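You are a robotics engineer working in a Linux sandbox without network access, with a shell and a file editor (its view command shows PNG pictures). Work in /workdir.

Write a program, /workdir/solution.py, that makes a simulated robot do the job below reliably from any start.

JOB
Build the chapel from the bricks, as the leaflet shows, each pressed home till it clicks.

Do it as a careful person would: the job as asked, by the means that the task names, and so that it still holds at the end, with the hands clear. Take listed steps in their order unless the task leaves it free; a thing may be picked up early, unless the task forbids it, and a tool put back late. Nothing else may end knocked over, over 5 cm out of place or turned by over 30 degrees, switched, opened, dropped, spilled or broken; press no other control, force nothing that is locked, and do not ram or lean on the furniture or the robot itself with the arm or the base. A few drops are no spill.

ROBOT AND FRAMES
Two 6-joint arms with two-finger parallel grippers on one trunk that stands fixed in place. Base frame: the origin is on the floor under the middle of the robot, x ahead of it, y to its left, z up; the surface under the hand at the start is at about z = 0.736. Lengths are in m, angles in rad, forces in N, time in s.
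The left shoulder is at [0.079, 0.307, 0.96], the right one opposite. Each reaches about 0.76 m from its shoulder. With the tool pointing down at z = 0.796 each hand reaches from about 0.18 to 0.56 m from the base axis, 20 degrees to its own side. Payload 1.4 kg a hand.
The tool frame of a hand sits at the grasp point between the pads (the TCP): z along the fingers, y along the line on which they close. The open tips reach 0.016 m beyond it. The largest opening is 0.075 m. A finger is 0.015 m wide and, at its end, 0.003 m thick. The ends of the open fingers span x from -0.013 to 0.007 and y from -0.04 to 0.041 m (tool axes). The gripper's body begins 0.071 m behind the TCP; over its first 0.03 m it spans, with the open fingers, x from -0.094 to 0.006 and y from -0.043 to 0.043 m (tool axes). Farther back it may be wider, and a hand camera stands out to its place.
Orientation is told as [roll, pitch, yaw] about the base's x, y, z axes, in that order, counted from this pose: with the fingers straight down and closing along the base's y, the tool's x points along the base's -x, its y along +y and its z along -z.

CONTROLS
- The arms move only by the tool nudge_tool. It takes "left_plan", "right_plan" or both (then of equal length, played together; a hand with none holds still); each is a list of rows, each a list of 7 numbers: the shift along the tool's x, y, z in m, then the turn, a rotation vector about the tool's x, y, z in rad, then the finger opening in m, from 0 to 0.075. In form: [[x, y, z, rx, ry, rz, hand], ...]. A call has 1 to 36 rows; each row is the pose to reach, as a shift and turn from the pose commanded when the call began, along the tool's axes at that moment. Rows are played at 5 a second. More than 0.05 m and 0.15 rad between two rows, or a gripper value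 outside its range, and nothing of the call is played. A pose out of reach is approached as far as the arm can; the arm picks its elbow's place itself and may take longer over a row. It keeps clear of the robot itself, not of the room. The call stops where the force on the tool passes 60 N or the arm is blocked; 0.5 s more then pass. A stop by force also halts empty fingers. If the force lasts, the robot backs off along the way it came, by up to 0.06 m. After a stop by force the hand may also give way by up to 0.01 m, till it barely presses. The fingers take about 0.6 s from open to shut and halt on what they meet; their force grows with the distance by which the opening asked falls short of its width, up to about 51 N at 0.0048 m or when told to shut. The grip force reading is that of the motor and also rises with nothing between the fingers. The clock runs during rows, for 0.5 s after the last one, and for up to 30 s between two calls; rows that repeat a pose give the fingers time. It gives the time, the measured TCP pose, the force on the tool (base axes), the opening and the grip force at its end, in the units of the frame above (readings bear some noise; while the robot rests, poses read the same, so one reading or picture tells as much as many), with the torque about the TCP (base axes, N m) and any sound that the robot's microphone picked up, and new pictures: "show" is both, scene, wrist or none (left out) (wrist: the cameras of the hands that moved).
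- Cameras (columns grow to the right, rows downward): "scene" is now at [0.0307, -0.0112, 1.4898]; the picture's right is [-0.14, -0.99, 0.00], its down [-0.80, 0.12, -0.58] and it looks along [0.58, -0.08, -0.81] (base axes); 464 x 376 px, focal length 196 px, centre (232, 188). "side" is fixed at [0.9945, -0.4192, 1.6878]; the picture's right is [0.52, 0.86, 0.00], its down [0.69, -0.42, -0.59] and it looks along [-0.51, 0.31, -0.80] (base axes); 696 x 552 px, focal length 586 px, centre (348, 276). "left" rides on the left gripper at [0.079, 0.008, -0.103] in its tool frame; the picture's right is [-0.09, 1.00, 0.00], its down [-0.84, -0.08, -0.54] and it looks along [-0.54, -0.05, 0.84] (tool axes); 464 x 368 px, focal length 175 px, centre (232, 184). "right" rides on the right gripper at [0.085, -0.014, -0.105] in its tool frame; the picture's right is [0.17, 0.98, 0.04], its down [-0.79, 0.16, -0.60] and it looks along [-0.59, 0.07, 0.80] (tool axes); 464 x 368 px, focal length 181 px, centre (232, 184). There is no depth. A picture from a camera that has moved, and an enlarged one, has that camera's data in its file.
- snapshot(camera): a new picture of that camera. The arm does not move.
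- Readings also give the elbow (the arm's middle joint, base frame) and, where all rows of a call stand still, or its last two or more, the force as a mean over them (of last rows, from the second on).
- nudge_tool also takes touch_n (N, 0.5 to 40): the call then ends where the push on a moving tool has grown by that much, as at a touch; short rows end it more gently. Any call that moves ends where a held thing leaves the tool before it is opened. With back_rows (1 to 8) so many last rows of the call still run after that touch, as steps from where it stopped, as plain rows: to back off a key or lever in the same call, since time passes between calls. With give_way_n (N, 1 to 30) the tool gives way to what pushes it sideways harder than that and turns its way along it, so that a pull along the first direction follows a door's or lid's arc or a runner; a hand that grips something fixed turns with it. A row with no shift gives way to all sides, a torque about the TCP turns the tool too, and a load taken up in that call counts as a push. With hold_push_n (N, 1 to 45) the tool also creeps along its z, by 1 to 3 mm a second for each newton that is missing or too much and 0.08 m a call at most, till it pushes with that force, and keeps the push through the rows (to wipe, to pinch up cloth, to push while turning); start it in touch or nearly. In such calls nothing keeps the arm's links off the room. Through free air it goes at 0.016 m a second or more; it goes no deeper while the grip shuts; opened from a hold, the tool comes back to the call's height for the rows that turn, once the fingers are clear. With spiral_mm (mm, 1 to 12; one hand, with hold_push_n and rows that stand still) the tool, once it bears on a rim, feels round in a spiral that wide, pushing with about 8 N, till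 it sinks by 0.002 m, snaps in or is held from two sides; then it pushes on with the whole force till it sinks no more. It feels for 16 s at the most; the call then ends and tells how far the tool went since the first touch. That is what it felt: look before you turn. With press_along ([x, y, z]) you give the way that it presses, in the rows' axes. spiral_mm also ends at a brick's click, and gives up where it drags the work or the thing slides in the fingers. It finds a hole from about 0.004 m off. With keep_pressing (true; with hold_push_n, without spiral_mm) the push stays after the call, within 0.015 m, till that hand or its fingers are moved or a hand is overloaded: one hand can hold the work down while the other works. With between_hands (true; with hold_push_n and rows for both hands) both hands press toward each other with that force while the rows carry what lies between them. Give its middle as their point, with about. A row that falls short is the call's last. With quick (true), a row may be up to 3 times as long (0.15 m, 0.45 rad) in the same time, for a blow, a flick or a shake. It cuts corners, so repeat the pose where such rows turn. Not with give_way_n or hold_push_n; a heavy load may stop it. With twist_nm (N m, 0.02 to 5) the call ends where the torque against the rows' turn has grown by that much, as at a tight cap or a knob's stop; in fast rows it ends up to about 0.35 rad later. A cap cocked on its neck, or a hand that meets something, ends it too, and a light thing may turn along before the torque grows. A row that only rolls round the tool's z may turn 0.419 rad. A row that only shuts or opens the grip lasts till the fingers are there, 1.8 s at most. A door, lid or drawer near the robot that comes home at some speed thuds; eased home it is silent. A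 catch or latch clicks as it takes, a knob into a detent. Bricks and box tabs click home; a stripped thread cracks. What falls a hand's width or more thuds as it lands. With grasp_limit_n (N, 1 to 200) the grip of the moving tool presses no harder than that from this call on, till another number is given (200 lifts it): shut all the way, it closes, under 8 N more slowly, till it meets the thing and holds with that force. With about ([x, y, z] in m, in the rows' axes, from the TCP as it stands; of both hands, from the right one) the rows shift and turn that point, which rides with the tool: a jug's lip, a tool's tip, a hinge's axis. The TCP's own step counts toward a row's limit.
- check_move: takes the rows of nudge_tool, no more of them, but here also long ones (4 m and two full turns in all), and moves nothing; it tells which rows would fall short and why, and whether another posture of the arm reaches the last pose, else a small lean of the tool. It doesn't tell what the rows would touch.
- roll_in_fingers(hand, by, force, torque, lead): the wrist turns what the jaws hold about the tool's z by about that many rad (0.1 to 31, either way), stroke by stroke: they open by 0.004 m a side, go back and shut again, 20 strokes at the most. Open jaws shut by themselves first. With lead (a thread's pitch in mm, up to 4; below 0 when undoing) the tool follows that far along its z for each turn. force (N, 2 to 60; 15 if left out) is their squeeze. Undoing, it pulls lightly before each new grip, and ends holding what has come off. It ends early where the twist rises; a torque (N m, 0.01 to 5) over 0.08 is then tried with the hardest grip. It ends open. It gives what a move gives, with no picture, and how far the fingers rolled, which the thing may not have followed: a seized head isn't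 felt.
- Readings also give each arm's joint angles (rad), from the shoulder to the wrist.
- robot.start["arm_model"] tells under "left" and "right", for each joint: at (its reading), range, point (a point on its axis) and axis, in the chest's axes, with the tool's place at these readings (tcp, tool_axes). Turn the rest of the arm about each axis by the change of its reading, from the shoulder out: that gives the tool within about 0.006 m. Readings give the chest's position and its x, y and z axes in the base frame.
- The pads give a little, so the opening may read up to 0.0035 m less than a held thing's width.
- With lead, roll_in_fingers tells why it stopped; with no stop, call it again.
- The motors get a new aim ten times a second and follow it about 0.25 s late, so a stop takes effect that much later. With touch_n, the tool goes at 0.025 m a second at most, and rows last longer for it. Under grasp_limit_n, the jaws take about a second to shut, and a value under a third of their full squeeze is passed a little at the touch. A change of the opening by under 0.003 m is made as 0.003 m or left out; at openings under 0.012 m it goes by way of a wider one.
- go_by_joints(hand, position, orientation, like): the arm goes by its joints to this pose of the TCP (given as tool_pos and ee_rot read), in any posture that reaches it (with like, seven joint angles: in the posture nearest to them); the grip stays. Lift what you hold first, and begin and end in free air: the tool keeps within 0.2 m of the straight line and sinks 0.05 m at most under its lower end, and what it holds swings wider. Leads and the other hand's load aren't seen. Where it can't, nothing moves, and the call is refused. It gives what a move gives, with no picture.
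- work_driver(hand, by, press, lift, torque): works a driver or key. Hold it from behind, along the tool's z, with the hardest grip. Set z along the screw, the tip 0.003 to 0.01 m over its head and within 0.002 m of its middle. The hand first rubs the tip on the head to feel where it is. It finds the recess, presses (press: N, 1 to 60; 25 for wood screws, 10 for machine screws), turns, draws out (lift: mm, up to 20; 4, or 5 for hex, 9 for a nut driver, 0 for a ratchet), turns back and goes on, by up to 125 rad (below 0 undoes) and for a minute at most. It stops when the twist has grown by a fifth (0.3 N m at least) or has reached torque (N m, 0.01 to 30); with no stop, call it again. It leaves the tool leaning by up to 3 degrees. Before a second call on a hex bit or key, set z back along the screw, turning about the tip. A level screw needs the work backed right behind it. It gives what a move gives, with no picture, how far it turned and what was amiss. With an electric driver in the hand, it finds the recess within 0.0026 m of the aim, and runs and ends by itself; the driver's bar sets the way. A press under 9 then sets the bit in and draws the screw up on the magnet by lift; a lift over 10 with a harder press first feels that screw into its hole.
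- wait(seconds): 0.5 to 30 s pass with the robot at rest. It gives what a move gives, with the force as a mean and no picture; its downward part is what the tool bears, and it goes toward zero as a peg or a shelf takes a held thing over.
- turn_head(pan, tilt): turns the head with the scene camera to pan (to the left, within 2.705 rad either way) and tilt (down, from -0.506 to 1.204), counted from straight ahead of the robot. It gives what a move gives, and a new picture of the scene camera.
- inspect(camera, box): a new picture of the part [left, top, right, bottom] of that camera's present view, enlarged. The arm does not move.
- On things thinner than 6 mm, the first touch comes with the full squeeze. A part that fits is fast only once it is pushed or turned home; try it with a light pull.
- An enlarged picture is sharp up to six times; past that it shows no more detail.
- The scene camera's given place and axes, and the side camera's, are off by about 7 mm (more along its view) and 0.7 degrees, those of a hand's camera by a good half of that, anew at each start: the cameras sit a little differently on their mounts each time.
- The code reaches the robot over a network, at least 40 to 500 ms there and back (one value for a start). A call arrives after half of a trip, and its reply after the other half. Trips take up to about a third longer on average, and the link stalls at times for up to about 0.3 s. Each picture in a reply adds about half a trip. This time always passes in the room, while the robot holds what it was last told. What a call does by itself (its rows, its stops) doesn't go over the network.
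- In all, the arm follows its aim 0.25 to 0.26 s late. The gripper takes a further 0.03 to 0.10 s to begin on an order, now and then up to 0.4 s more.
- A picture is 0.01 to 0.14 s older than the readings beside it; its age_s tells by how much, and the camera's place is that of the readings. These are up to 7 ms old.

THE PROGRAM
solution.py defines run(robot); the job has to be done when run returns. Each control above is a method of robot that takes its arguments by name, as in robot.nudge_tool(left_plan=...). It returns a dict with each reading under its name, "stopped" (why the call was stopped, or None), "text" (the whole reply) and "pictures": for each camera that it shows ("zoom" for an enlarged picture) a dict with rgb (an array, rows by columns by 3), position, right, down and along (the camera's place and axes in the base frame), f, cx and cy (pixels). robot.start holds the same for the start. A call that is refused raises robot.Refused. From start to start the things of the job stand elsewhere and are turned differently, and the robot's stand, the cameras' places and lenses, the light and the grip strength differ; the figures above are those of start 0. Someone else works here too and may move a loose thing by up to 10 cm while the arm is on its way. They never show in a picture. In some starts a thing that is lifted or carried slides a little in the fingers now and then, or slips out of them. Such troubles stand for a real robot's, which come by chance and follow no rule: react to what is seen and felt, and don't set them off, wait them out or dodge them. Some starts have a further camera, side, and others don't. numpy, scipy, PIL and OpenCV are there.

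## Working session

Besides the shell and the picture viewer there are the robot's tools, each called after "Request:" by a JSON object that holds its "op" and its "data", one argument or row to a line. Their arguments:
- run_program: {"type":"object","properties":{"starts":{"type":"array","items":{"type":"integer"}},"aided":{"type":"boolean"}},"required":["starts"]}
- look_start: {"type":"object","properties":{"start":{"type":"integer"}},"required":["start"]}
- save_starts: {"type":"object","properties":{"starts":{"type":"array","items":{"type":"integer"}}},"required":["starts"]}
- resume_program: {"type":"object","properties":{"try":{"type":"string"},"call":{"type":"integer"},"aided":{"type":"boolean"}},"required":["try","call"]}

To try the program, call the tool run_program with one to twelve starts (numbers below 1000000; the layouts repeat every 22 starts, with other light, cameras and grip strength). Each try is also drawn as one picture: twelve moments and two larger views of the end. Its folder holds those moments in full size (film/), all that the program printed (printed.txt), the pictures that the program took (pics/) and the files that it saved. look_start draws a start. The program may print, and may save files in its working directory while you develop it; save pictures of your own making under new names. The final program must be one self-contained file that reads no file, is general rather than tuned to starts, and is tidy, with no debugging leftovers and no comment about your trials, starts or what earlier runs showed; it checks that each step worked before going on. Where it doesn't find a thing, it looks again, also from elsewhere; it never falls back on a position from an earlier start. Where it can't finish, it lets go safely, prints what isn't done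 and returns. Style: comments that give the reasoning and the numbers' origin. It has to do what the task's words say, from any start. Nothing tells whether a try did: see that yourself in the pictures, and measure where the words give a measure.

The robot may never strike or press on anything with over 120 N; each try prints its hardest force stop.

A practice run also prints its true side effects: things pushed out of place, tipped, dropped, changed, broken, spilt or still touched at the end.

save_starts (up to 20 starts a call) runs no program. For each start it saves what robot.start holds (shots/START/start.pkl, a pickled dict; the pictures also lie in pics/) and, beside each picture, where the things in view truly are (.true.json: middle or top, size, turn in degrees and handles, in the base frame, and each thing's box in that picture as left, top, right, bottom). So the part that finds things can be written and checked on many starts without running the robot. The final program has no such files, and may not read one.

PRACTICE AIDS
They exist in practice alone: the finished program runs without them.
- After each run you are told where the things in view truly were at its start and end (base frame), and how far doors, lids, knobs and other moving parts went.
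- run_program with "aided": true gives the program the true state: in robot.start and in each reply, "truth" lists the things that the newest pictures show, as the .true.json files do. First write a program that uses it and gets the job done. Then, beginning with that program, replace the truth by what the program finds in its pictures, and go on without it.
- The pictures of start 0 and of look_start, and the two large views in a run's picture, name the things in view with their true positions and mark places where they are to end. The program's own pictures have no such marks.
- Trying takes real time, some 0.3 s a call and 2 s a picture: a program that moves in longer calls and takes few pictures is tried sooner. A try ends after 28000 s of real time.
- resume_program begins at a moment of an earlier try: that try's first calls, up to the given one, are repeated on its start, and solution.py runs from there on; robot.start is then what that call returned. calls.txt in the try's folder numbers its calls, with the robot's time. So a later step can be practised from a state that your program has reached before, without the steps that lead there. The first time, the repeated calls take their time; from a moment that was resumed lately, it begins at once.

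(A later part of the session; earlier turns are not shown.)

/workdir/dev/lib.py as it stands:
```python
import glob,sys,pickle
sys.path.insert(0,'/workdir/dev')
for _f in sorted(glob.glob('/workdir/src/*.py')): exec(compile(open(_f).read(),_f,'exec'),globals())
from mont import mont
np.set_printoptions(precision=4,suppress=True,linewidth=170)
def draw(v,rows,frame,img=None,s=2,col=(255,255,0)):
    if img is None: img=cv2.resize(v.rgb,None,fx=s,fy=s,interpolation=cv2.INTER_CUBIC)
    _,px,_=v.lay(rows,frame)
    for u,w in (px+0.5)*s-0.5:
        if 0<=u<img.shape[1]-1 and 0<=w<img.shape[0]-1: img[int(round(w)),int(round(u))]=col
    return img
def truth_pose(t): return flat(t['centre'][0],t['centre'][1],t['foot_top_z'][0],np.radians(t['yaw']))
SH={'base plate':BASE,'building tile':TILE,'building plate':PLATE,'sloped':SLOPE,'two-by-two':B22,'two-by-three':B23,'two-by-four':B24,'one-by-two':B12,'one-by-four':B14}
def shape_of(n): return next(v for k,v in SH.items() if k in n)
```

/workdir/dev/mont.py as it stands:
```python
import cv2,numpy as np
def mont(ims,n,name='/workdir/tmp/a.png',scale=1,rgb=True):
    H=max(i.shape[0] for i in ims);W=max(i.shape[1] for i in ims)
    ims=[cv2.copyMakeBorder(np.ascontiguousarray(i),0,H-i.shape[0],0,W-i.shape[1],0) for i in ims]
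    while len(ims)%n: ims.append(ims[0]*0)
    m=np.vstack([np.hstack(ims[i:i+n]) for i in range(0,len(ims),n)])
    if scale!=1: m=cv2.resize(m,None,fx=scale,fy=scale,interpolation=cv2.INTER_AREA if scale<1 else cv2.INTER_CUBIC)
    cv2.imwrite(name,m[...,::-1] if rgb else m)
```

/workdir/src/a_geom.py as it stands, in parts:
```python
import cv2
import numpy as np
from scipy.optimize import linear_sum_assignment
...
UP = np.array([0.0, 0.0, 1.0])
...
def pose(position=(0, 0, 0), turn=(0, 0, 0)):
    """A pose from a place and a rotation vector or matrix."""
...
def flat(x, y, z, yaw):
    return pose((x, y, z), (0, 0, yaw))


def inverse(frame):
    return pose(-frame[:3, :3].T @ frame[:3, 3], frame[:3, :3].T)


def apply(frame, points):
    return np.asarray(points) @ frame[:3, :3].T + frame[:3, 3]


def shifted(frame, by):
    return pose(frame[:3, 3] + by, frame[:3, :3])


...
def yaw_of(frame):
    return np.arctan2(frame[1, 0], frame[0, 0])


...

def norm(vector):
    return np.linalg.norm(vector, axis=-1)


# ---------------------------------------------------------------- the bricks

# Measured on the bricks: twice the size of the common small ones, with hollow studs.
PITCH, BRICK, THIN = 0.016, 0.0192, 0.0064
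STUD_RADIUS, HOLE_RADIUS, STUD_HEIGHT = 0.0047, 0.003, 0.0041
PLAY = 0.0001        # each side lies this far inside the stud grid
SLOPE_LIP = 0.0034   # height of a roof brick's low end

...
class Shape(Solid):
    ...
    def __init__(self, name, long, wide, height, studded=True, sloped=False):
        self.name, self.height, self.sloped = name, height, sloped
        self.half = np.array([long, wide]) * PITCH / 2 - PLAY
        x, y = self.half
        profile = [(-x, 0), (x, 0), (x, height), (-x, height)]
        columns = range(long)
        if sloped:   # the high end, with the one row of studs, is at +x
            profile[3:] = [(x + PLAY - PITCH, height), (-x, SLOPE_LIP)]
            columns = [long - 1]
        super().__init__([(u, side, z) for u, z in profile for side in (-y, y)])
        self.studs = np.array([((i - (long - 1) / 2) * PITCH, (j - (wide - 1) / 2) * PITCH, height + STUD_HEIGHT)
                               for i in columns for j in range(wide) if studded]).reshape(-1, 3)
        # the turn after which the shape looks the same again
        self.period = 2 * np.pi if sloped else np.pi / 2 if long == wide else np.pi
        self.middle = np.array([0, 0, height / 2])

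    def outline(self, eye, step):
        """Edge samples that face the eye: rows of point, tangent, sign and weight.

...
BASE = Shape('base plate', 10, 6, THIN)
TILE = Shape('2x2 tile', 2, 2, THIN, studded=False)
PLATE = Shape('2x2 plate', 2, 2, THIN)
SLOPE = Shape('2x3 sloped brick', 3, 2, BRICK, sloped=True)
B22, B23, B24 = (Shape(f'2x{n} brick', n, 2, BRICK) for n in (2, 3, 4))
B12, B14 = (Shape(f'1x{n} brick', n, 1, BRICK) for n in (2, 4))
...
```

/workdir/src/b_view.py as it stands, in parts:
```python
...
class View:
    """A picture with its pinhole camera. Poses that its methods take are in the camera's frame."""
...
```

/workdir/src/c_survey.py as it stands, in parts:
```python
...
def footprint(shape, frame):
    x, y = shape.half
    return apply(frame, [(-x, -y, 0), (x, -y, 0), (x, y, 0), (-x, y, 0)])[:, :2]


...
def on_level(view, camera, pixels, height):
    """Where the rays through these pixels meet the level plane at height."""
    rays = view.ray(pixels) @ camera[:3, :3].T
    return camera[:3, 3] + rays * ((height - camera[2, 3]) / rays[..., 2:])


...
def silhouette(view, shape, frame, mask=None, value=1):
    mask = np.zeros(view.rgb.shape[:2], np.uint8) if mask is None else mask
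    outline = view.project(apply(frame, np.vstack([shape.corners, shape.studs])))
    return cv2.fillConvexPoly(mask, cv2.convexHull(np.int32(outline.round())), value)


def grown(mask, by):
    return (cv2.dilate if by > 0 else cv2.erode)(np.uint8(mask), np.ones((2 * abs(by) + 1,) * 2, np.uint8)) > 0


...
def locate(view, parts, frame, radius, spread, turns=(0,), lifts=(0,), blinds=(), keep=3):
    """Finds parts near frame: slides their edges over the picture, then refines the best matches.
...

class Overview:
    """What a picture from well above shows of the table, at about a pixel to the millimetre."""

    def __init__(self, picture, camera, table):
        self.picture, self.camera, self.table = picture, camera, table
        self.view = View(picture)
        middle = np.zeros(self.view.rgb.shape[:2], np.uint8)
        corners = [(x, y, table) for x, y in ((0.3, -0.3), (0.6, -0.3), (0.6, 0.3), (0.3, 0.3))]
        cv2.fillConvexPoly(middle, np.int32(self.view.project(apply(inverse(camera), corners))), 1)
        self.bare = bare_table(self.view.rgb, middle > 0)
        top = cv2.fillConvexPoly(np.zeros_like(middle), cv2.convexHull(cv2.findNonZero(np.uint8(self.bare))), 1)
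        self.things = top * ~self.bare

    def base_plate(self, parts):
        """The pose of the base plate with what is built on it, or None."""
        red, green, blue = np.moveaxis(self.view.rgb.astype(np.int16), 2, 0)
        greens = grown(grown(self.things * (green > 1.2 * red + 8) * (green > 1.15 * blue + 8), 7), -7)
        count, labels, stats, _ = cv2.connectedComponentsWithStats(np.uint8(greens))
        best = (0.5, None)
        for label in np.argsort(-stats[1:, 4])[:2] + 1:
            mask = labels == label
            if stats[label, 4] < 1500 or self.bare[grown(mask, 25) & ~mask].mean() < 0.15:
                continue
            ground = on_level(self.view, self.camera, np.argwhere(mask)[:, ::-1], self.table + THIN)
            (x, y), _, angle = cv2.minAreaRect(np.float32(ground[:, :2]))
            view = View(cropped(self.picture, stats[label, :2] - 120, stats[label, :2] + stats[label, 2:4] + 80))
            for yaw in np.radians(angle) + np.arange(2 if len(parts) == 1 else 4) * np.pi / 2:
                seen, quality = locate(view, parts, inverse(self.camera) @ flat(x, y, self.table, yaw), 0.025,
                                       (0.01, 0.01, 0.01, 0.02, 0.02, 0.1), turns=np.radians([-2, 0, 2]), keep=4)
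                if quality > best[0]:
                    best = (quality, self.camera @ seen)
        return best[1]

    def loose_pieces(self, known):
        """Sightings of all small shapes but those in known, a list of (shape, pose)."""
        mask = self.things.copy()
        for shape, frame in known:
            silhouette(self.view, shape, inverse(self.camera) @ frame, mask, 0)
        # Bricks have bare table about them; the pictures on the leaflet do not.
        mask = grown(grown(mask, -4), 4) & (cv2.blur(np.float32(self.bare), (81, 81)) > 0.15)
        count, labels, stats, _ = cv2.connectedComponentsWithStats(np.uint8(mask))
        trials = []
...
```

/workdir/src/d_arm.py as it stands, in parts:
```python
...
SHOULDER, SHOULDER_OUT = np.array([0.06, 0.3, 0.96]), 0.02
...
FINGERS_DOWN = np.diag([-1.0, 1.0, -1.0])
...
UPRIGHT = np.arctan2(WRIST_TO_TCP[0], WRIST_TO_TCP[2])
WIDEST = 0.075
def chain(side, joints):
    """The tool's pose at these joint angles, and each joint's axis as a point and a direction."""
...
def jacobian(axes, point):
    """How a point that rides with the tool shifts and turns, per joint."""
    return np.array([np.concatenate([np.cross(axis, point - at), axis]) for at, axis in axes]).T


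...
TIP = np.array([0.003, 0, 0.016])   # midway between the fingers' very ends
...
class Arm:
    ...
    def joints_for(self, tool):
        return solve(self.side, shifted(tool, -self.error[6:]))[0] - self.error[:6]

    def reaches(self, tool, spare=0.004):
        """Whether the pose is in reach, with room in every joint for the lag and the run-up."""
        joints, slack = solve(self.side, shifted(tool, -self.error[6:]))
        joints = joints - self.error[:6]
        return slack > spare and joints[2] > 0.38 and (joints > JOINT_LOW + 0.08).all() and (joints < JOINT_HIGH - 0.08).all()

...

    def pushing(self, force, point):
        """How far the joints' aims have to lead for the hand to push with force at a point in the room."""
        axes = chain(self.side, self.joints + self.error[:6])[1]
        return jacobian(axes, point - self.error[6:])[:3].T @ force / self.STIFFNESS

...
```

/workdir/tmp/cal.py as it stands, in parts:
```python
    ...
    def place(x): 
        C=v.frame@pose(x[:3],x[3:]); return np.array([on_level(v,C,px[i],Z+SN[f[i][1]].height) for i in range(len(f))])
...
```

```bash
cd /workdir; python - <<'E'
import re
p='src/a_geom.py'; s=open(p).read()
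s=s.replace('import cv2\nimport numpy','from collections import namedtuple\nfrom itertools import islice, product\n\nimport cv2\nimport numpy',1)
s=s.replace('''def norm(vector):
    return np.linalg.norm(vector, axis=-1)
''','''def norm(vector):
    return np.linalg.norm(vector, axis=-1)


def levelled(frame):
    return flat(*frame[:3, 3], yaw_of(frame))


def tilt_of(frame):
    return np.arccos(np.clip(frame[2, 2], -1, 1))
''')
s+='''

# ---------------------------------------------------------------- the chapel, from the leaflet

Step = namedtuple('Step', 'shape colour slot')


def step(shape, colour, x, y, level, yaw=0):
    """x and y in studs from the base plate's middle, to the right and to the back; level in bricks."""
    return Step(shape, colour, flat(x * PITCH, y * PITCH, THIN + level * BRICK, yaw))


# The leaflet's order. Within one of its pictures the middle piece goes first, so that no piece
# has to be fitted between two others.
CHAPEL = (
    step(TILE, 'beige', 0, -1, 0), step(B22, 'brown', 0, 1, 0),
    step(B23, 'grey', -2.5, 1, 0), step(B23, 'grey', 2.5, 1, 0),
    step(B22, 'brown', 0, 1, 1), step(B23, 'blue', -2.5, 1, 1), step(B23, 'purple', 2.5, 1, 1),
    step(B24, 'white', -2, 1, 2), step(B24, 'white', 2, 1, 2),
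    step(B22, 'white', 0, 1, 3), step(SLOPE, 'red', -2.5, 1, 3), step(SLOPE, 'red', 2.5, 1, 3, np.pi),
    step(B22, 'light blue', 0, 1, 4), step(PLATE, 'red', 0, 1, 5),
    step(B12, 'yellow', 0, 0.5, 16 / 3), step(B12, 'yellow', 0, 0.5, 19 / 3),
    step(B14, 'yellow', 0, 0.5, 22 / 3), step(B12, 'yellow', 0, 0.5, 25 / 3),
)
SPARES = ((B24, 'red'), (B22, 'grey'))   # on the table, but not in the leaflet


def chapel_parts(count):
    """The base plate and the first count pieces, as (shape, pose on the base plate)."""
    return [(BASE, np.eye(4))] + [(shape, slot) for shape, _, slot in CHAPEL[:count]]
'''
s=s.replace("        self.middle = np.array([0, 0, height / 2])\n","        self.middle = np.array([0, 0, height / 2])\n        self.top = height + STUD_HEIGHT * studded\n        self.radius = norm(self.half)\n")
open(p,'w').write(s)
E
cat > src/e_room.py <<'E'


# ---------------------------------------------------------------- keeping clear of things

class Boxes:
    """Obstacles, each given as the pose of its middle and its half sizes."""

    def __init__(self, boxes):
        backs = np.array([inverse(frame)[:3] for frame, _ in boxes])
        self.turns, self.shifts = backs[:, :, :3].transpose(0, 2, 1), backs[:, None, :, 3]
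        self.halves = np.array([half for _, half in boxes])[:, None]

    def gap(self, balls):
        """The narrowest gap to any of the balls, which are rows of middle and radius."""
        beyond = np.abs(balls[:, :3] @ self.turns + self.shifts) - self.halves
        return (norm(np.maximum(beyond, 0)) + np.minimum(beyond.max(axis=2), 0) - balls[:, 3]).min()


def box_of(shape, frame):
    return frame @ pose(UP * shape.top / 2), (*shape.half, shape.top / 2)


def carried(frame, balls):
    return np.column_stack([apply(frame, balls[:, :3]), balls[:, 3]])


def underside(shape):
    """Points all over a shape's underside, as balls of no size."""
    x, y = (np.linspace(-half, half, int(half / 0.008) + 2) for half in shape.half)
    return np.array([(u, v, 0, 0) for u in x for v in y])


# The beam that carries the arms, and the arms' feet, as far out as check_move keeps the hand from them.
ROBOT_BODY = Boxes([(pose((0, 0, 0.75)), (0.156, 0.46, 0.105))]
                   + [(pose((SHOULDER[0], side * SHOULDER[1], 0.9)), (0.05, 0.05, 0.1)) for side in (-1, 1)])
# Balls that cover a finger (y counted from its pad) and the gripper's body; in tool axes, in mm.
FINGER_BALLS = np.array([(2, 1.5, 13, 4), (1, 3, 1, 5), (-11, 2, 1, 5), (0, 4, -13, 6), (-18, 3, -13, 6),
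                         (-3, 8, -30, 10), (-26, 6, -30, 10), (-8, 13, -52, 14), (-38, 11, -52, 14),
                         (-74, 10, -64, 16)]) / 1000
GRIPPER_BALLS = np.array([(-72, -22, -86, 24), (-72, 22, -86, 24), (-16, -22, -86, 24), (-16, 22, -86, 24),
                          (-44, 0, -115, 36), (-44, 0, -165, 42), (20, 0, -130, 12), (55, 0, -125, 12)]) / 1000


def hand_balls(arm, opening):
    """The fingers, the gripper and its camera, whose housing lies 2 cm behind the lens; in tool axes."""
    finger = FINGER_BALLS + (0, opening / 2, 0, 0)
    return np.vstack([finger, finger * (1, -1, 1, 1), GRIPPER_BALLS, (*apply(arm.mount, (0, 0, -0.02)), 0.019)])


def clearance(arm, joints, hand, boxes):
    """How clear the arm is, at these joint angles, of the boxes and of the robot's own body."""
    tool, axes = chain(arm.side, joints + arm.error[:6])
    elbow, pitch, wrist = (axes[joint][0] for joint in (2, 3, 4))
    links = [wrist + 0.05 * axes[4][1], wrist - 0.05 * axes[4][1]] + [pitch + (elbow - pitch) * k / 4 for k in range(4)]
    balls = np.vstack([carried(tool, hand), np.column_stack([links, np.full(6, 0.04)])])
    # The robot guards its body by the readings, not by where the hand truly is.
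    own = ROBOT_BODY.gap(carried(chain(arm.side, joints)[0], hand)) - 0.006
    return min(boxes.gap(balls + (*arm.error[6:], 0)), own)


def fits(arm, tool, opening, boxes, margin=0.006):
    return arm.reaches(tool) and clearance(arm, arm.joints_for(tool), hand_balls(arm, opening), boxes) > margin


def drawn_in(arm, tool, by):
    """The pose moved toward the arm's own axis."""
    return shifted(tool, -by * arm.outward(tool[:3, 3]))


def find_route(arm, goal, hand, boxes, table):
    """Joint angles that lead up, across and down to goal; as low and short as is clear. Or None."""
    ends = (arm.tool, goal)
    lowest = [(carried(end, hand)[:, 2] - hand[:, 3]).min() - table for end in ends]
    first, last = arm.joints, arm.joints_for(goal)
    # Under way the hand strays up to a centimetre from its path; at the ends it may be closer to things.
    at_ends = [min(clearance(arm, joints, hand, boxes) - 0.003, 0.012) for joints in (first, last)]
    for height, pull in sorted(product(np.arange(0.02, 0.27, 0.02), (0, 0.07, 0.14)), key=sum):
        corners = []
        for end, low in zip(ends, lowest):
            raised = shifted(end, UP * max(height - low, 0))
            options = (drawn_in(arm, raised, by) for by in np.arange(pull, 0.3, 0.02))
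            corners.append(next((arm.joints_for(tool) for tool in options if arm.reaches(tool, 0.002)), None))
        if corners[0] is None or corners[1] is None:
            continue
        legs = ((corners[0], corners[1], 0.016), (first, corners[0], at_ends[0]), (last, corners[1], at_ends[1]))
        if all(clearance(arm, a + (b - a) * share, hand, boxes) > margin for a, b, margin in legs
               for share in np.linspace(1, 0, 2 + int(np.abs(b - a).max() / 0.04))):
            # A corner is given twice, or the arm, which trails its aim, would cut it.
            return [corners[0]] * 2 + [corners[1]] * 2 + [last]
    return None


# ---------------------------------------------------------------- how to hold things

# hand is the tool's pose in the piece's frame; width is what the fingers shut on, opening what they come with.
Grasp = namedtuple('Grasp', 'hand width opening lean')
LOOK_HEIGHT = 0.04     # from this far above a grasp the open fingers clear the loose bricks
HOVER_HEIGHT = 0.034   # a brick held this far above its place clears the studs of its neighbour
PRESS_LIMIT = 46       # the task gives 38 N as the most that a push fit takes; the friction eats some
# Leaning the hand outward lengthens the reach; standing it up keeps its camera off the robot's body.
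CARRY_LEANS = (UPRIGHT, *np.radians([25, 0, 33, -12, 40, 45, 50]))


def hand_pose(tip, heading, lean=UPRIGHT, twist=0):
    """The tool's pose with the fingertips at tip, leaning toward heading, the way its camera looks."""
    return (flat(*tip, heading) @ pose(turn=(0, -lean, 0)) @ pose(turn=(0, 0, twist))
            @ pose(turn=FINGERS_DOWN) @ pose(-TIP))


def grasps_of(shape, lean=UPRIGHT, crosswise=False):
    """The ways to hold a piece by its long sides; with crosswise, by its ends too."""
    if shape is BASE:
        # Too wide for the hand, so it is pinched by two studs that lie diagonally about its middle.
        across = np.sqrt(2) * PITCH
        return [Grasp(flat(0, 0, THIN, heading) @ hand_pose((-0.0015, 0, 0.0005), 0, lean),
                      across + 2 * STUD_RADIUS, 2 * across - 0.0035, lean) for heading in np.pi / 4 * np.arange(1, 8, 2)]
    grasps = []
    for quarter in range(4):
        length, width = shape.half[::-1] if quarter % 2 else shape.half
        if width <= length or crosswise and not shape.sloped:
            # The pads bear about 2 mm beyond the fingertips. The tips stay above the studs beside the piece's place.
            middle = np.array([0.004 * shape.sloped, 0, 0.009 if shape.height > THIN else 0.0022])
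            reach = -0.002 if lean < 0.7 else min(0.010 - length, 0.0)   # at full stretch, take the near end
            hand = flat(*middle, quarter * np.pi / 2) @ hand_pose((reach, 0, 0), 0, lean)
            grasps.append(Grasp(hand, 2 * width, min(2 * width + 0.02, WIDEST), lean))
    return grasps


def can_take(arm, frame, grasp, boxes):
    tool = frame @ grasp.hand
    return all(fits(arm, shifted(tool, UP * lift), grasp.opening, boxes) for lift in (0, LOOK_HEIGHT))


def can_build(arm, place, grasp):
    """Whether the arm can hover over a place and press on it, with aims that then lie far beneath the tool."""
    tool = place @ grasp.hand
    if not (arm.reaches(tool, 0.01) and arm.reaches(shifted(tool, UP * HOVER_HEIGHT), 0.006)):
        return False
    joints, hand = arm.joints_for(tool), hand_balls(arm, grasp.width + 0.016)
    pressing = joints + arm.pushing(-UP * PRESS_LIMIT, place[:3, 3], joints)
    return all(ROBOT_BODY.gap(carried(chain(arm.side, angles)[0], hand)) > 0.015 for angles in (joints, pressing))


def same_places(step):
    """A step's place on the base plate, in each turn that looks the same."""
    return [step.slot @ flat(0, 0, 0, turn) for turn in np.arange(0, 2 * np.pi - 0.1, step.shape.period)]


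# ---------------------------------------------------------------- the table and what to move where

class Piece:
    def __init__(self, shape, colour, frame):
        self.shape, self.colour, self.frame = shape, colour, frame
        self.name = f'{colour} {shape.name}'


class Room:
    """What is known of the table, and the plans that follow from it."""

    def __init__(self, arms):
        self.arms = arms
        self.table = None      # its height
        self.outline = None    # its corners
        self.leaflet = []      # as a box, if one is seen
        self.plate = None      # the base plate, as a Piece
        self.loose = []
        self.built = 0         # how many of the chapel's pieces are home

    def boxes(self, without=(), site=None, built=None):
        """The obstacles; with site and built, as they will be when the chapel stands there, that far built."""
        boxes = [box_of(piece.shape, piece.frame) for piece in self.loose if piece not in without]
        if self.plate not in without:
            site = self.plate.frame if site is None else site
            boxes += [box_of(shape, site @ slot) for shape, slot in chapel_parts(self.built if built is None else built)]
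        # The table itself is set 12 mm low, as the fingertips have to come right down to it.
        return Boxes(boxes + self.leaflet + [(pose((0.5, 0, self.table - 0.112)), (1, 1, 0.1))])

    def queue(self):
        """For each step still to do, the loose piece that it will use, or None. The nearest to the plate go first."""
        spare = sorted(self.loose, key=lambda piece: piece.rank)
        pieces = []
        for shape, colour, _ in CHAPEL[self.built:]:
            pieces.append(next((p for p in spare if (p.shape, p.colour) == (shape, colour) and p not in pieces), None))
        return pieces

    def direct(self, frame, step, site, boxes):
        """The ways, as (effort, arm, grasp, slot), to take a piece that lies at frame and press it home."""
        for arm, grasp in product(self.arms, grasps_of(step.shape)):
            if arm.radius(frame[:3, 3]) < 0.56 and can_take(arm, frame, grasp, boxes):
                for slot in same_places(step):
                    if can_build(arm, site @ slot, grasp):
                        rolls = [abs(arm.joints_for(at @ grasp.hand)[5]) for at in (frame, site @ slot)]
                        yield 0.3 * rolls[0] + rolls[1] + 5 * arm.radius(site[:3, 3]), arm, grasp, slot

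    def at_its_turn(self, piece, site):
        """The step that a piece is for, and the obstacles as they will be then."""
        queue = self.queue()
        turn = queue.index(piece)
        return CHAPEL[self.built + turn], self.boxes(queue[:turn + 1], site, self.built + turn)

    def is_handy(self, piece, site):
        step, boxes = self.at_its_turn(piece, site)
        return any(self.direct(piece.frame, step, site, boxes))

    def holds(self, piece, frame, boxes):
        """The ways, as (arm, grasp), to take a piece that lies at frame just to carry it; the most upright first."""
        arms = sorted(self.arms, key=lambda arm: arm.radius(frame[:3, 3]))
        for lean, arm in product(CARRY_LEANS, arms):
            for grasp in sorted(grasps_of(piece.shape, lean, True), key=lambda grasp: grasp.width):
                if arm.radius(frame[:3, 3]) < 0.74 and can_take(arm, frame, grasp, boxes):
                    yield arm, grasp

    def free_spots(self, piece, site):
        """Places on the table with room about them, the best for setting this piece down first."""
        spots = np.array(list(product(np.arange(0.24, 0.58, 0.02), np.arange(-0.64, 0.65, 0.02), [self.table])))
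        spots = spots[[cv2.pointPolygonTest(self.outline, (x, y), True) > 0.08 for x, y, _ in spots]]
        room = np.min([norm(spots - other.frame[:3, 3]) - other.shape.radius for other in self.loose if other is not piece]
                      + [off_plate(frame, spots) - 0.01 for frame in (site, self.plate.frame)], axis=0) - piece.shape.radius
        radius = np.min([arm.radius(spots) for arm in self.arms], axis=0)
        cost = (norm(spots - piece.frame[:3, 3]) + 5 * np.maximum(0.05 - room, 0)
                + 2 * np.maximum(0.17 - norm(spots - site[:3, 3]), 0) + 2 * np.maximum(np.abs(radius - 0.38) - 0.07, 0))
        return spots[[k for k in np.argsort(cost) if room[k] > 0.022 and 0.24 < radius[k] < 0.51]]

    def detour(self, piece, site):
        """(arm, grasp, pose) that carries a piece to where it is handy for building; None if there is none."""
        now = self.boxes([piece])
        step, then = self.at_its_turn(piece, site)
        holds = list(islice(self.holds(piece, piece.frame, now), 5))
        builders = [arm for arm in self.arms if any(can_build(arm, site @ slot, grasp) for slot in same_places(step)
                                                    for grasp in grasps_of(step.shape))]
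        spots = [spot for spot in self.free_spots(piece, site) if any(arm.radius(spot) < 0.51 for arm in builders)]
        for spot, (arm, grasp), swing in product(spots[:60], holds, np.radians([0, 40, -40, 80, -80])):
            heading = np.arctan2(*arm.outward(spot)[1::-1]) + swing
            frame = flat(*spot, heading - np.arctan2(-grasp.hand[0, 1], grasp.hand[1, 1]))
            # The piece will not come down just there, so the spot has to serve a little off as well.
            if can_take(arm, frame, grasp, now) and all(any(self.direct(frame @ off, step, site, then)) for off in ASTRAY):
                return arm, grasp, frame
        return None

    def in_the_way(self, site):
        return [piece for piece in self.loose
                if off_plate(site, np.pad(footprint(piece.shape, piece.frame), ((0, 0), (0, 1)))).min() < 0.016]

    def suits(self, site):
        """Whether one arm or the other can do each of the remaining steps with the base plate at site."""
        return all(any(can_build(arm, site @ slot, grasp) for arm in self.arms for slot in same_places(step)
                       for grasp in grasps_of(step.shape)) for step in CHAPEL[self.built:][::-1])

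    def plate_carry(self, site):
        """(arm, grasp) that carries the base plate to site, once that is cleared; None if there is none."""
        boxes = self.boxes([self.plate] + self.in_the_way(site))
        return next((hold for hold in self.holds(self.plate, self.plate.frame, boxes) if can_take(hold[0], site, hold[1], boxes)), None)

    def choose_site(self):
        """Where to build: well within reach, if possible of both arms, with the fewest pieces to carry twice."""
        here, wanted = self.plate.frame, [piece for piece in self.queue() if piece]
        grid = list(product(np.arange(0.3, 0.5, 0.01), np.arange(-0.4, 0.41, 0.02), np.radians(np.arange(-180, 0, 15))))
        x, y, yaw = np.array([(*here[:2, 3], yaw_of(here))] + grid).T
        middle, along = np.column_stack([x, y, 0 * x + self.table]), np.column_stack([np.cos(yaw), np.sin(yaw), 0 * x])
        across = np.cross(UP, along)
        # The hand reaches 0.53 m from its arm's axis at the foot of the wall, and 0.47 m over the cross.
        ends = [middle + PITCH * (across + sign * 2.5 * along) for sign in (-1, 1)]
        serves = [(np.maximum(*map(arm.radius, ends)) < 0.505) & (np.abs(arm.radius(middle) - 0.36) < 0.09) for arm in self.arms]
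        cost = np.where(np.any(serves, axis=0), 2 * norm(middle - here[:3, 3]) + 1.5 * (np.arange(len(x)) > 0), np.inf)
        for piece in self.loose:
            offsets = np.pad(footprint(piece.shape, piece.frame), ((0, 0), (0, 1)))[:, None] - middle
            beyond = [np.abs((offsets * axis).sum(axis=2)) - half for axis, half in zip((along, across), BASE.half)]
            blocks = np.maximum(*beyond).min(axis=0) < 0.017
            blocks[0] = False
            if piece in wanted:
                near = np.any([served & (arm.radius(piece.frame[:3, 3]) < 0.53) for arm, served in zip(self.arms, serves)], axis=0)
                crowded = norm(middle - piece.frame[:3, 3]) < 0.07 + 0.005 * wanted.index(piece)
                cost += np.where(blocks | ~near, 1, 0.5 * crowded)
            else:
                cost[blocks] = np.inf   # spare bricks stay where they are
        # A wall that runs toward the arm is the easiest to fit bricks to; handing pieces over takes room.
        cost += sum(served * 0.7 * norm(np.cross(along, arm.outward(middle))) for arm, served in zip(self.arms, serves))
        cost += 2 * ~np.all(serves, axis=0)
        for k in np.argsort(cost)[:400]:
            site = flat(*middle[k], yaw[k])
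            if np.isfinite(cost[k]) and (self.suits(site) if k == 0 else
                                         all(self.suits(site @ off) for off in ASTRAY) and self.plate_carry(site)):
                return site
        return None


# How far from its aim a thing may come to lie when it is set down.
ASTRAY = (flat(0.005, 0.005, 0, 0.06), flat(-0.005, -0.005, 0, -0.06))


def off_plate(site, points):
    """How far points lie outside the base plate's outline, if it were at site."""
    return (np.abs(apply(inverse(site), points)[:, :2]) - BASE.half).max(axis=1)
E
python - <<'E'
p='/workdir/src/d_arm.py'; s=open(p).read()
s=s.replace('''    def reaches(self, tool, spare=0.004):''','''    def radius(self, points):
        """How far points are from the upright axis that the arm turns about."""
        return norm(points[..., :2] - SHOULDER[:2] * (1, self.side) - self.error[6:8])

    def outward(self, points):
        away = (points - SHOULDER * (1, self.side, 1) - self.error[6:]) * (1, 1, 0)
        return away / norm(away)[..., None]

    def reaches(self, tool, spare=0.004):''')
s=s.replace('''    def pushing(self, force, point):''','''    def pushing(self, force, point, joints):''')
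s=s.replace("axes = chain(self.side, self.joints + self.error[:6])[1]\n        return jacobian(axes, point - self.error[6:])[:3].T","axes = chain(self.side, joints + self.error[:6])[1]\n        return jacobian(axes, point - self.error[6:])[:3].T")
open(p,'w').write(s)
p='/workdir/src/c_survey.py'; s=open(p).read()
a=s.index('class Overview:'); 
s=s[:a]+'''def locate_on_studs(view, parts, frame, radius, spread, blinds=(), **search):
    """As locate, but also tries the fit one stud further each way: a field of studs matches there nearly as well."""
    best = locate(view, parts, frame, radius, spread, blinds=blinds, **search)
    for _ in range(4):
        others = [locate(view, parts, best[0] @ pose((x * PITCH, y * PITCH, 0)), 0.002, spread, blinds=blinds, keep=1)
                  for x, y in ((1, 0), (-1, 0), (0, 1), (0, -1))]
        other = max(others, key=lambda result: result[1])
        if other[1] <= best[1]:
            break
        best = other
    return best


'''+s[a:]
s=s.replace('''        self.things = top * ~self.bare
''','''        self.things = top * ~self.bare
        self.outline = self.ground_outline(top)

    def ground_outline(self, mask):
        pixels = cv2.convexHull(cv2.findNonZero(np.uint8(mask)))[:, 0]
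        return np.float32(on_level(self.view, self.camera, pixels, self.table)[:, :2])

    def leaflet(self, known):
        """The leaflet as a list of one box, or of none. It is the big thing at the table's far side."""
        mask = self.things.copy()
        for shape, frame in known:
            silhouette(self.view, shape, inverse(self.camera) @ frame, mask, 0)
        count, labels, stats, middles = cv2.connectedComponentsWithStats(np.uint8(grown(grown(mask, -25), 25)))
        far = [k for k in range(1, count) if on_level(self.view, self.camera, middles[k], self.table)[0] > 0.6]
        if not far:
            return []
        blob = labels == max(far, key=lambda k: stats[k, 4])
        self.things = self.things * ~grown(blob, 3)
        # Its foot is the straight part of the blob's lower border; bricks that touch it there are outvoted.
        columns = np.flatnonzero(blob.any(axis=0))
        rows = len(blob) - 1 - blob[::-1, columns].argmax(axis=0)
        border = on_level(self.view, self.camera, np.column_stack([columns, rows]), self.table)
        pairs = np.random.default_rng(0).integers(len(border), size=(200, 2))
        lines = [flat(*border[a], np.arctan2(*(border[b] - border[a])[1::-1]) - np.pi / 2) for a, b in np.sort(pairs)[:, ::-1]]
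        foot = max(lines, key=lambda line: (np.abs(apply(inverse(line), border)[:, 0]) < 0.005).sum())
        along = apply(inverse(foot), border)[:, 1]
        # The card leans back by a good 15 degrees and is 0.3 m high.
        middle = foot @ pose((0, (along.min() + along.max()) / 2, 0), (0, np.radians(15), 0)) @ pose((0.1, 0, 0.16))
        return [(middle, (0.1, np.ptp(along) / 2 + 0.01, 0.18))]
''')
s=s.replace('''                seen, quality = locate(view, parts, inverse(self.camera) @ flat(x, y, self.table, yaw), 0.025,
                                       (0.01, 0.01, 0.01, 0.02, 0.02, 0.1), turns=np.radians([-2, 0, 2]), keep=4)
                if quality > best[0]:
                    best = (quality, self.camera @ seen)
        return best[1]''','''                seen, quality = locate(view, parts, inverse(self.camera) @ flat(x, y, self.table, yaw), 0.025,
                                       spread, turns=np.radians([-2, 0, 2]), keep=4)
                if quality > best[0]:
                    best = (quality, view, seen)
        return best[1] and self.camera @ locate_on_studs(best[1], parts, best[2], 0.002, spread)[0]''')
s=s.replace("        best = (0.5, None)\n","        best, spread = (0.5, None), (0.01, 0.01, 0.002, 0.01, 0.01, 0.1)\n")
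open(p,'w').write(s)
E
cat > tmp/t6.py <<'E'
import sys; sys.path.insert(0,'dev')
from lib import *
S=pickle.load(open('tmp/surveys.pkl','rb')); ims=[];out={}
for n in sorted(S):
    pic,TR=S[n]; v=View(pic)
    ov=Overview(pic,v.frame,0.741); B=ov.base_plate([(BASE,np.eye(4))]); ov.table=B[2,3]; L=ov.leaflet([(BASE,B)])
    found=ov.loose_pieces([(BASE,B)])
    foot=L[0][0]@pose((-.1,0,-.16))
    print(n,len(found),'dz %.4f'%(B[2,3]-TR[0]['foot_top_z'][0]),B[:2,3]-TR[0]['centre'][:2],'leaflet',foot[:2,3].round(2),round(np.degrees(yaw_of(foot))),round(L[0][1][1],2))
    out[n]=dict(plate=B,table=ov.table,outline=ov.outline,leaflet=L,found=[(s.shape.name,s.frame,s.colour) for s in found])
pickle.dump(out,open('tmp/maps.pkl','wb'))
E
python tmp/t6.py
```

```text
0 20 dz -0.0165 [-0.0049  0.0045] leaflet [ 0.7 -0.1] 6 0.24
1 20 dz -0.0011 [ 0.0047 -0.007 ] leaflet [ 0.74 -0.1 ] 5 0.24
2 20 dz 0.0029 [-0.0147  0.0107] leaflet [ 0.65 -0.07] -5 0.25
3 20 dz 0.0054 [ 0.013 -0.008] leaflet [ 0.72 -0.15] -3 0.25
4 20 dz -0.0025 [-0.001  -0.0072] leaflet [0.72 0.14] -5 0.25
5 20 dz -0.0026 [-0.0029 -0.0031] leaflet [ 0.77 -0.01] 3 0.24
6 20 dz -0.0038 [-0.0049 -0.0052] leaflet [ 0.71 -0.11] 8 0.24
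7 20 dz 0.0052 [-0.0041  0.0008] leaflet [0.7  0.04] -1 0.25
8 20 dz 0.0040 [0.0047 0.0151] leaflet [ 0.74 -0.1 ] -2 0.24
9 20 dz -0.0046 [-0.0033 -0.0055] leaflet [ 0.65 -0.23] -14 0.24
10 20 dz -0.0133 [-0.0093 -0.0022] leaflet [0.67 0.15] 2 0.24
11 20 dz 0.0030 [-0.0022 -0.0031] leaflet [ 0.74 -0.07] -1 0.24
12 19 dz 0.0021 [ 0.0064 -0.0063] leaflet [0.7  0.05] 6 0.24
13 20 dz -0.0107 [-0.0049  0.007 ] leaflet [ 0.71 -0.  ] 6 0.24
14 20 dz 0.0047 [-0.0013 -0.0014] leaflet [ 0.67 -0.13] -8 0.24
15 20 dz -0.0080 [ 0.0006 -0.0082] leaflet [ 0.68 -0.14] -6 0.24
16 20 dz -0.0040 [0.0059 0.0035] leaflet [ 0.73 -0.15] -5 0.24
17 20 dz -0.0309 [0.0149 0.0032] leaflet [ 0.76 -0.07] -6 0.23
18 20 dz 0.0003 [-0.0054  0.0118] leaflet [ 0.69 -0.25] -12 0.23
19 20 dz 0.0042 [0.0012 0.0014] leaflet [ 0.69 -0.18] -4 0.25
20 20 dz -0.0056 [ 0.0063 -0.008 ] leaflet [ 0.69 -0.03] -6 0.25
21 20 dz 0.0137 [-0.0041 -0.0046] leaflet [ 0.69 -0.03] 10 0.23
```

```bash
cd /workdir; ls; wc -l src/* dev/*; cat src/a_geom.py
```

```text
dev
pics
runs
shots
solution.py
src
start0
tmp
    199 src/a_geom.py
    175 src/b_view.py
    326 src/c_survey.py
    266 src/d_arm.py
    293 src/e_room.py
      0 dev/__pycache__
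     97 dev/exp1.py
     24 dev/exp2.py
     22 dev/exp3.py
     88 dev/expbase.py
     40 dev/kin.py
     14 dev/lib.py
      8 dev/mont.py
     14 dev/rec.py
   1566 total
from collections import namedtuple
from itertools import islice, product

import cv2
import numpy as np
from scipy.optimize import linear_sum_assignment
from scipy.spatial import ConvexHull
from scipy.spatial.transform import Rotation

cv2.setNumThreads(1)
UP = np.array([0.0, 0.0, 1.0])


# ---------------------------------------------------------------- poses (4 x 4 matrices)

def pose(position=(0, 0, 0), turn=(0, 0, 0)):
    """A pose from a place and a rotation vector or matrix."""
    out = np.eye(4)
    turn = np.asarray(turn, float)
    out[:3, :3] = turn if turn.ndim == 2 else cv2.Rodrigues(turn)[0]
    out[:3, 3] = position
    return out


def flat(x, y, z, yaw):
    return pose((x, y, z), (0, 0, yaw))


def inverse(frame):
    return pose(-frame[:3, :3].T @ frame[:3, 3], frame[:3, :3].T)


def apply(frame, points):
    return np.asarray(points) @ frame[:3, :3].T + frame[:3, 3]


def shifted(frame, by):
    return pose(frame[:3, 3] + by, frame[:3, :3])


def turn_of(frame):
    return Rotation.from_matrix(frame[:3, :3]).as_rotvec()


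def yaw_of(frame):
    return np.arctan2(frame[1, 0], frame[0, 0])


def wrap(angle, period=2 * np.pi):
    return (angle + period / 2) % period - period / 2


def norm(vector):
    return np.linalg.norm(vector, axis=-1)


def levelled(frame):
    return flat(*frame[:3, 3], yaw_of(frame))


def tilt_of(frame):
    return np.arccos(np.clip(frame[2, 2], -1, 1))


# ---------------------------------------------------------------- the bricks

# Measured on the bricks: twice the size of the common small ones, with hollow studs.
PITCH, BRICK, THIN = 0.016, 0.0192, 0.0064
STUD_RADIUS, HOLE_RADIUS, STUD_HEIGHT = 0.0047, 0.003, 0.0041
PLAY = 0.0001        # each side lies this far inside the stud grid
SLOPE_LIP = 0.0034   # height of a roof brick's low end


class Solid:
    """A convex body: its corners, face planes and the edges between the faces."""

    def __init__(self, corners):
        self.corners = np.array(corners, float)
        planes = np.unique(ConvexHull(self.corners).equations.round(7) + 0.0, axis=0)
        self.normals, self.offsets = planes[:, :3], planes[:, 3]
        on_face = np.abs(self.corners @ self.normals.T + self.offsets) < 1e-6
        self.faces = [np.flatnonzero(column) for column in on_face.T]
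        self.edges = []
        for a in range(len(self.corners)):
            for b in range(a):
                shared = np.flatnonzero(on_face[a] & on_face[b])
                if len(shared) == 2:
                    self.edges.append((a, b, *shared))

    def hides(self, eye, points, margin=-0.0003):
        """Which points are behind the body, grown by margin, as seen from eye."""
        start = self.normals @ eye + self.offsets - margin
        rate = (points - eye) @ self.normals.T
        with np.errstate(divide='ignore', invalid='ignore'):
            cross = -start / rate
        enter = np.where(rate < 0, cross, 0).max(axis=1)
        leave = np.where(rate >= 0, cross, 1).min(axis=1)
        return enter < np.minimum(leave, 1)


class Shape(Solid):
    """A brick; the origin is the middle of its underside, x runs along its length."""

    def __init__(self, name, long, wide, height, studded=True, sloped=False):
        self.name, self.height, self.sloped = name, height, sloped
        self.half = np.array([long, wide]) * PITCH / 2 - PLAY
        x, y = self.half
        profile = [(-x, 0), (x, 0), (x, height), (-x, height)]
        columns = range(long)
        if sloped:   # the high end, with the one row of studs, is at +x
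            profile[3:] = [(x + PLAY - PITCH, height), (-x, SLOPE_LIP)]
            columns = [long - 1]
        super().__init__([(u, side, z) for u, z in profile for side in (-y, y)])
        self.studs = np.array([((i - (long - 1) / 2) * PITCH, (j - (wide - 1) / 2) * PITCH, height + STUD_HEIGHT)
                               for i in columns for j in range(wide) if studded]).reshape(-1, 3)
        # the turn after which the shape looks the same again
        self.period = 2 * np.pi if sloped else np.pi / 2 if long == wide else np.pi
        self.middle = np.array([0, 0, height / 2])
        self.top = height + STUD_HEIGHT * studded
        self.radius = norm(self.half)

    def outline(self, eye, step):
        """Edge samples that face the eye: rows of point, tangent, sign and weight.

        The sign tells on which side of a stud's ring the picture is brighter; the ring's top is
        brighter than its hole and its wall. A body's edges have sign 0: either side may be.
        """
        rows = []
        facing = self.normals @ eye + self.offsets > 0
        for a, b, one, other in self.edges:
            if facing[one] or facing[other]:
                along = self.corners[b] - self.corners[a]
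                count = max(1, round(norm(along) / step))
                block = np.zeros((count, 8))
                block[:, :3] = self.corners[a] + np.outer((np.arange(count) + 0.5) / count, along)
                block[:, 3:6] = along / norm(along)
                blunt = self.normals[one] @ self.normals[other] > 0.7
                block[:, 7] = 0.3 if blunt else 1.0
                rows.append(block)
        if len(self.studs) and eye[2] > self.height + STUD_HEIGHT:
            for radius, sign in ((HOLE_RADIUS, 1), (STUD_RADIUS, -1)):
                count = max(8, round(2 * np.pi * radius / step))
                angle = np.arange(count) * 2 * np.pi / count
                ring = np.zeros((count, 8))
                ring[:, 0], ring[:, 1] = radius * np.cos(angle), radius * np.sin(angle)
                ring[:, 3], ring[:, 4], ring[:, 6], ring[:, 7] = -np.sin(angle), np.cos(angle), sign, 1.0
                rows.append((ring + np.pad(self.studs, ((0, 0), (0, 5)))[:, None]).reshape(-1, 8))
        rows = np.vstack(rows)
        return rows[~self.studs_hide(eye, rows[:, :3])]

    def studs_hide(self, eye, points):
        hidden = np.zeros(len(points), bool)
        top = self.height + STUD_HEIGHT
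        if len(self.studs) and eye[2] > top:
            low = np.flatnonzero(points[:, 2] < top - 0.001)
            for level in (top, top - STUD_HEIGHT / 2):
                share = (level - eye[2]) / (points[low, 2] - eye[2])
                passing = eye[:2] + share[:, None] * (points[low, :2] - eye[:2])
                hidden[low] |= (norm(passing[:, None] - self.studs[:, :2]) < STUD_RADIUS + 0.0004).any(axis=1)
        return hidden


BASE = Shape('base plate', 10, 6, THIN)
TILE = Shape('2x2 tile', 2, 2, THIN, studded=False)
PLATE = Shape('2x2 plate', 2, 2, THIN)
SLOPE = Shape('2x3 sloped brick', 3, 2, BRICK, sloped=True)
B22, B23, B24 = (Shape(f'2x{n} brick', n, 2, BRICK) for n in (2, 3, 4))
B12, B14 = (Shape(f'1x{n} brick', n, 1, BRICK) for n in (2, 4))
SMALL_SHAPES = (TILE, PLATE, SLOPE, B22, B23, B24, B12, B14)


# ---------------------------------------------------------------- the chapel, from the leaflet

Step = namedtuple('Step', 'shape colour slot')


def step(shape, colour, x, y, level, yaw=0):
    """x and y in studs from the base plate's middle, to the right and to the back; level in bricks."""
    return Step(shape, colour, flat(x * PITCH, y * PITCH, THIN + level * BRICK, yaw))


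# The leaflet's order. Within one of its pictures the middle piece goes first, so that no piece
# has to be fitted between two others.
CHAPEL = (
    step(TILE, 'beige', 0, -1, 0), step(B22, 'brown', 0, 1, 0),
    step(B23, 'grey', -2.5, 1, 0), step(B23, 'grey', 2.5, 1, 0),
    step(B22, 'brown', 0, 1, 1), step(B23, 'blue', -2.5, 1, 1), step(B23, 'purple', 2.5, 1, 1),
    step(B24, 'white', -2, 1, 2), step(B24, 'white', 2, 1, 2),
    step(B22, 'white', 0, 1, 3), step(SLOPE, 'red', -2.5, 1, 3), step(SLOPE, 'red', 2.5, 1, 3, np.pi),
    step(B22, 'light blue', 0, 1, 4), step(PLATE, 'red', 0, 1, 5),
    step(B12, 'yellow', 0, 0.5, 16 / 3), step(B12, 'yellow', 0, 0.5, 19 / 3),
    step(B14, 'yellow', 0, 0.5, 22 / 3), step(B12, 'yellow', 0, 0.5, 25 / 3),
)
SPARES = ((B24, 'red'), (B22, 'grey'))   # on the table, but not in the leaflet


def chapel_parts(count):
    """The base plate and the first count pieces, as (shape, pose on the base plate)."""
    return [(BASE, np.eye(4))] + [(shape, slot) for shape, _, slot in CHAPEL[:count]]wc: dev/__pycache__: Is a directory
```

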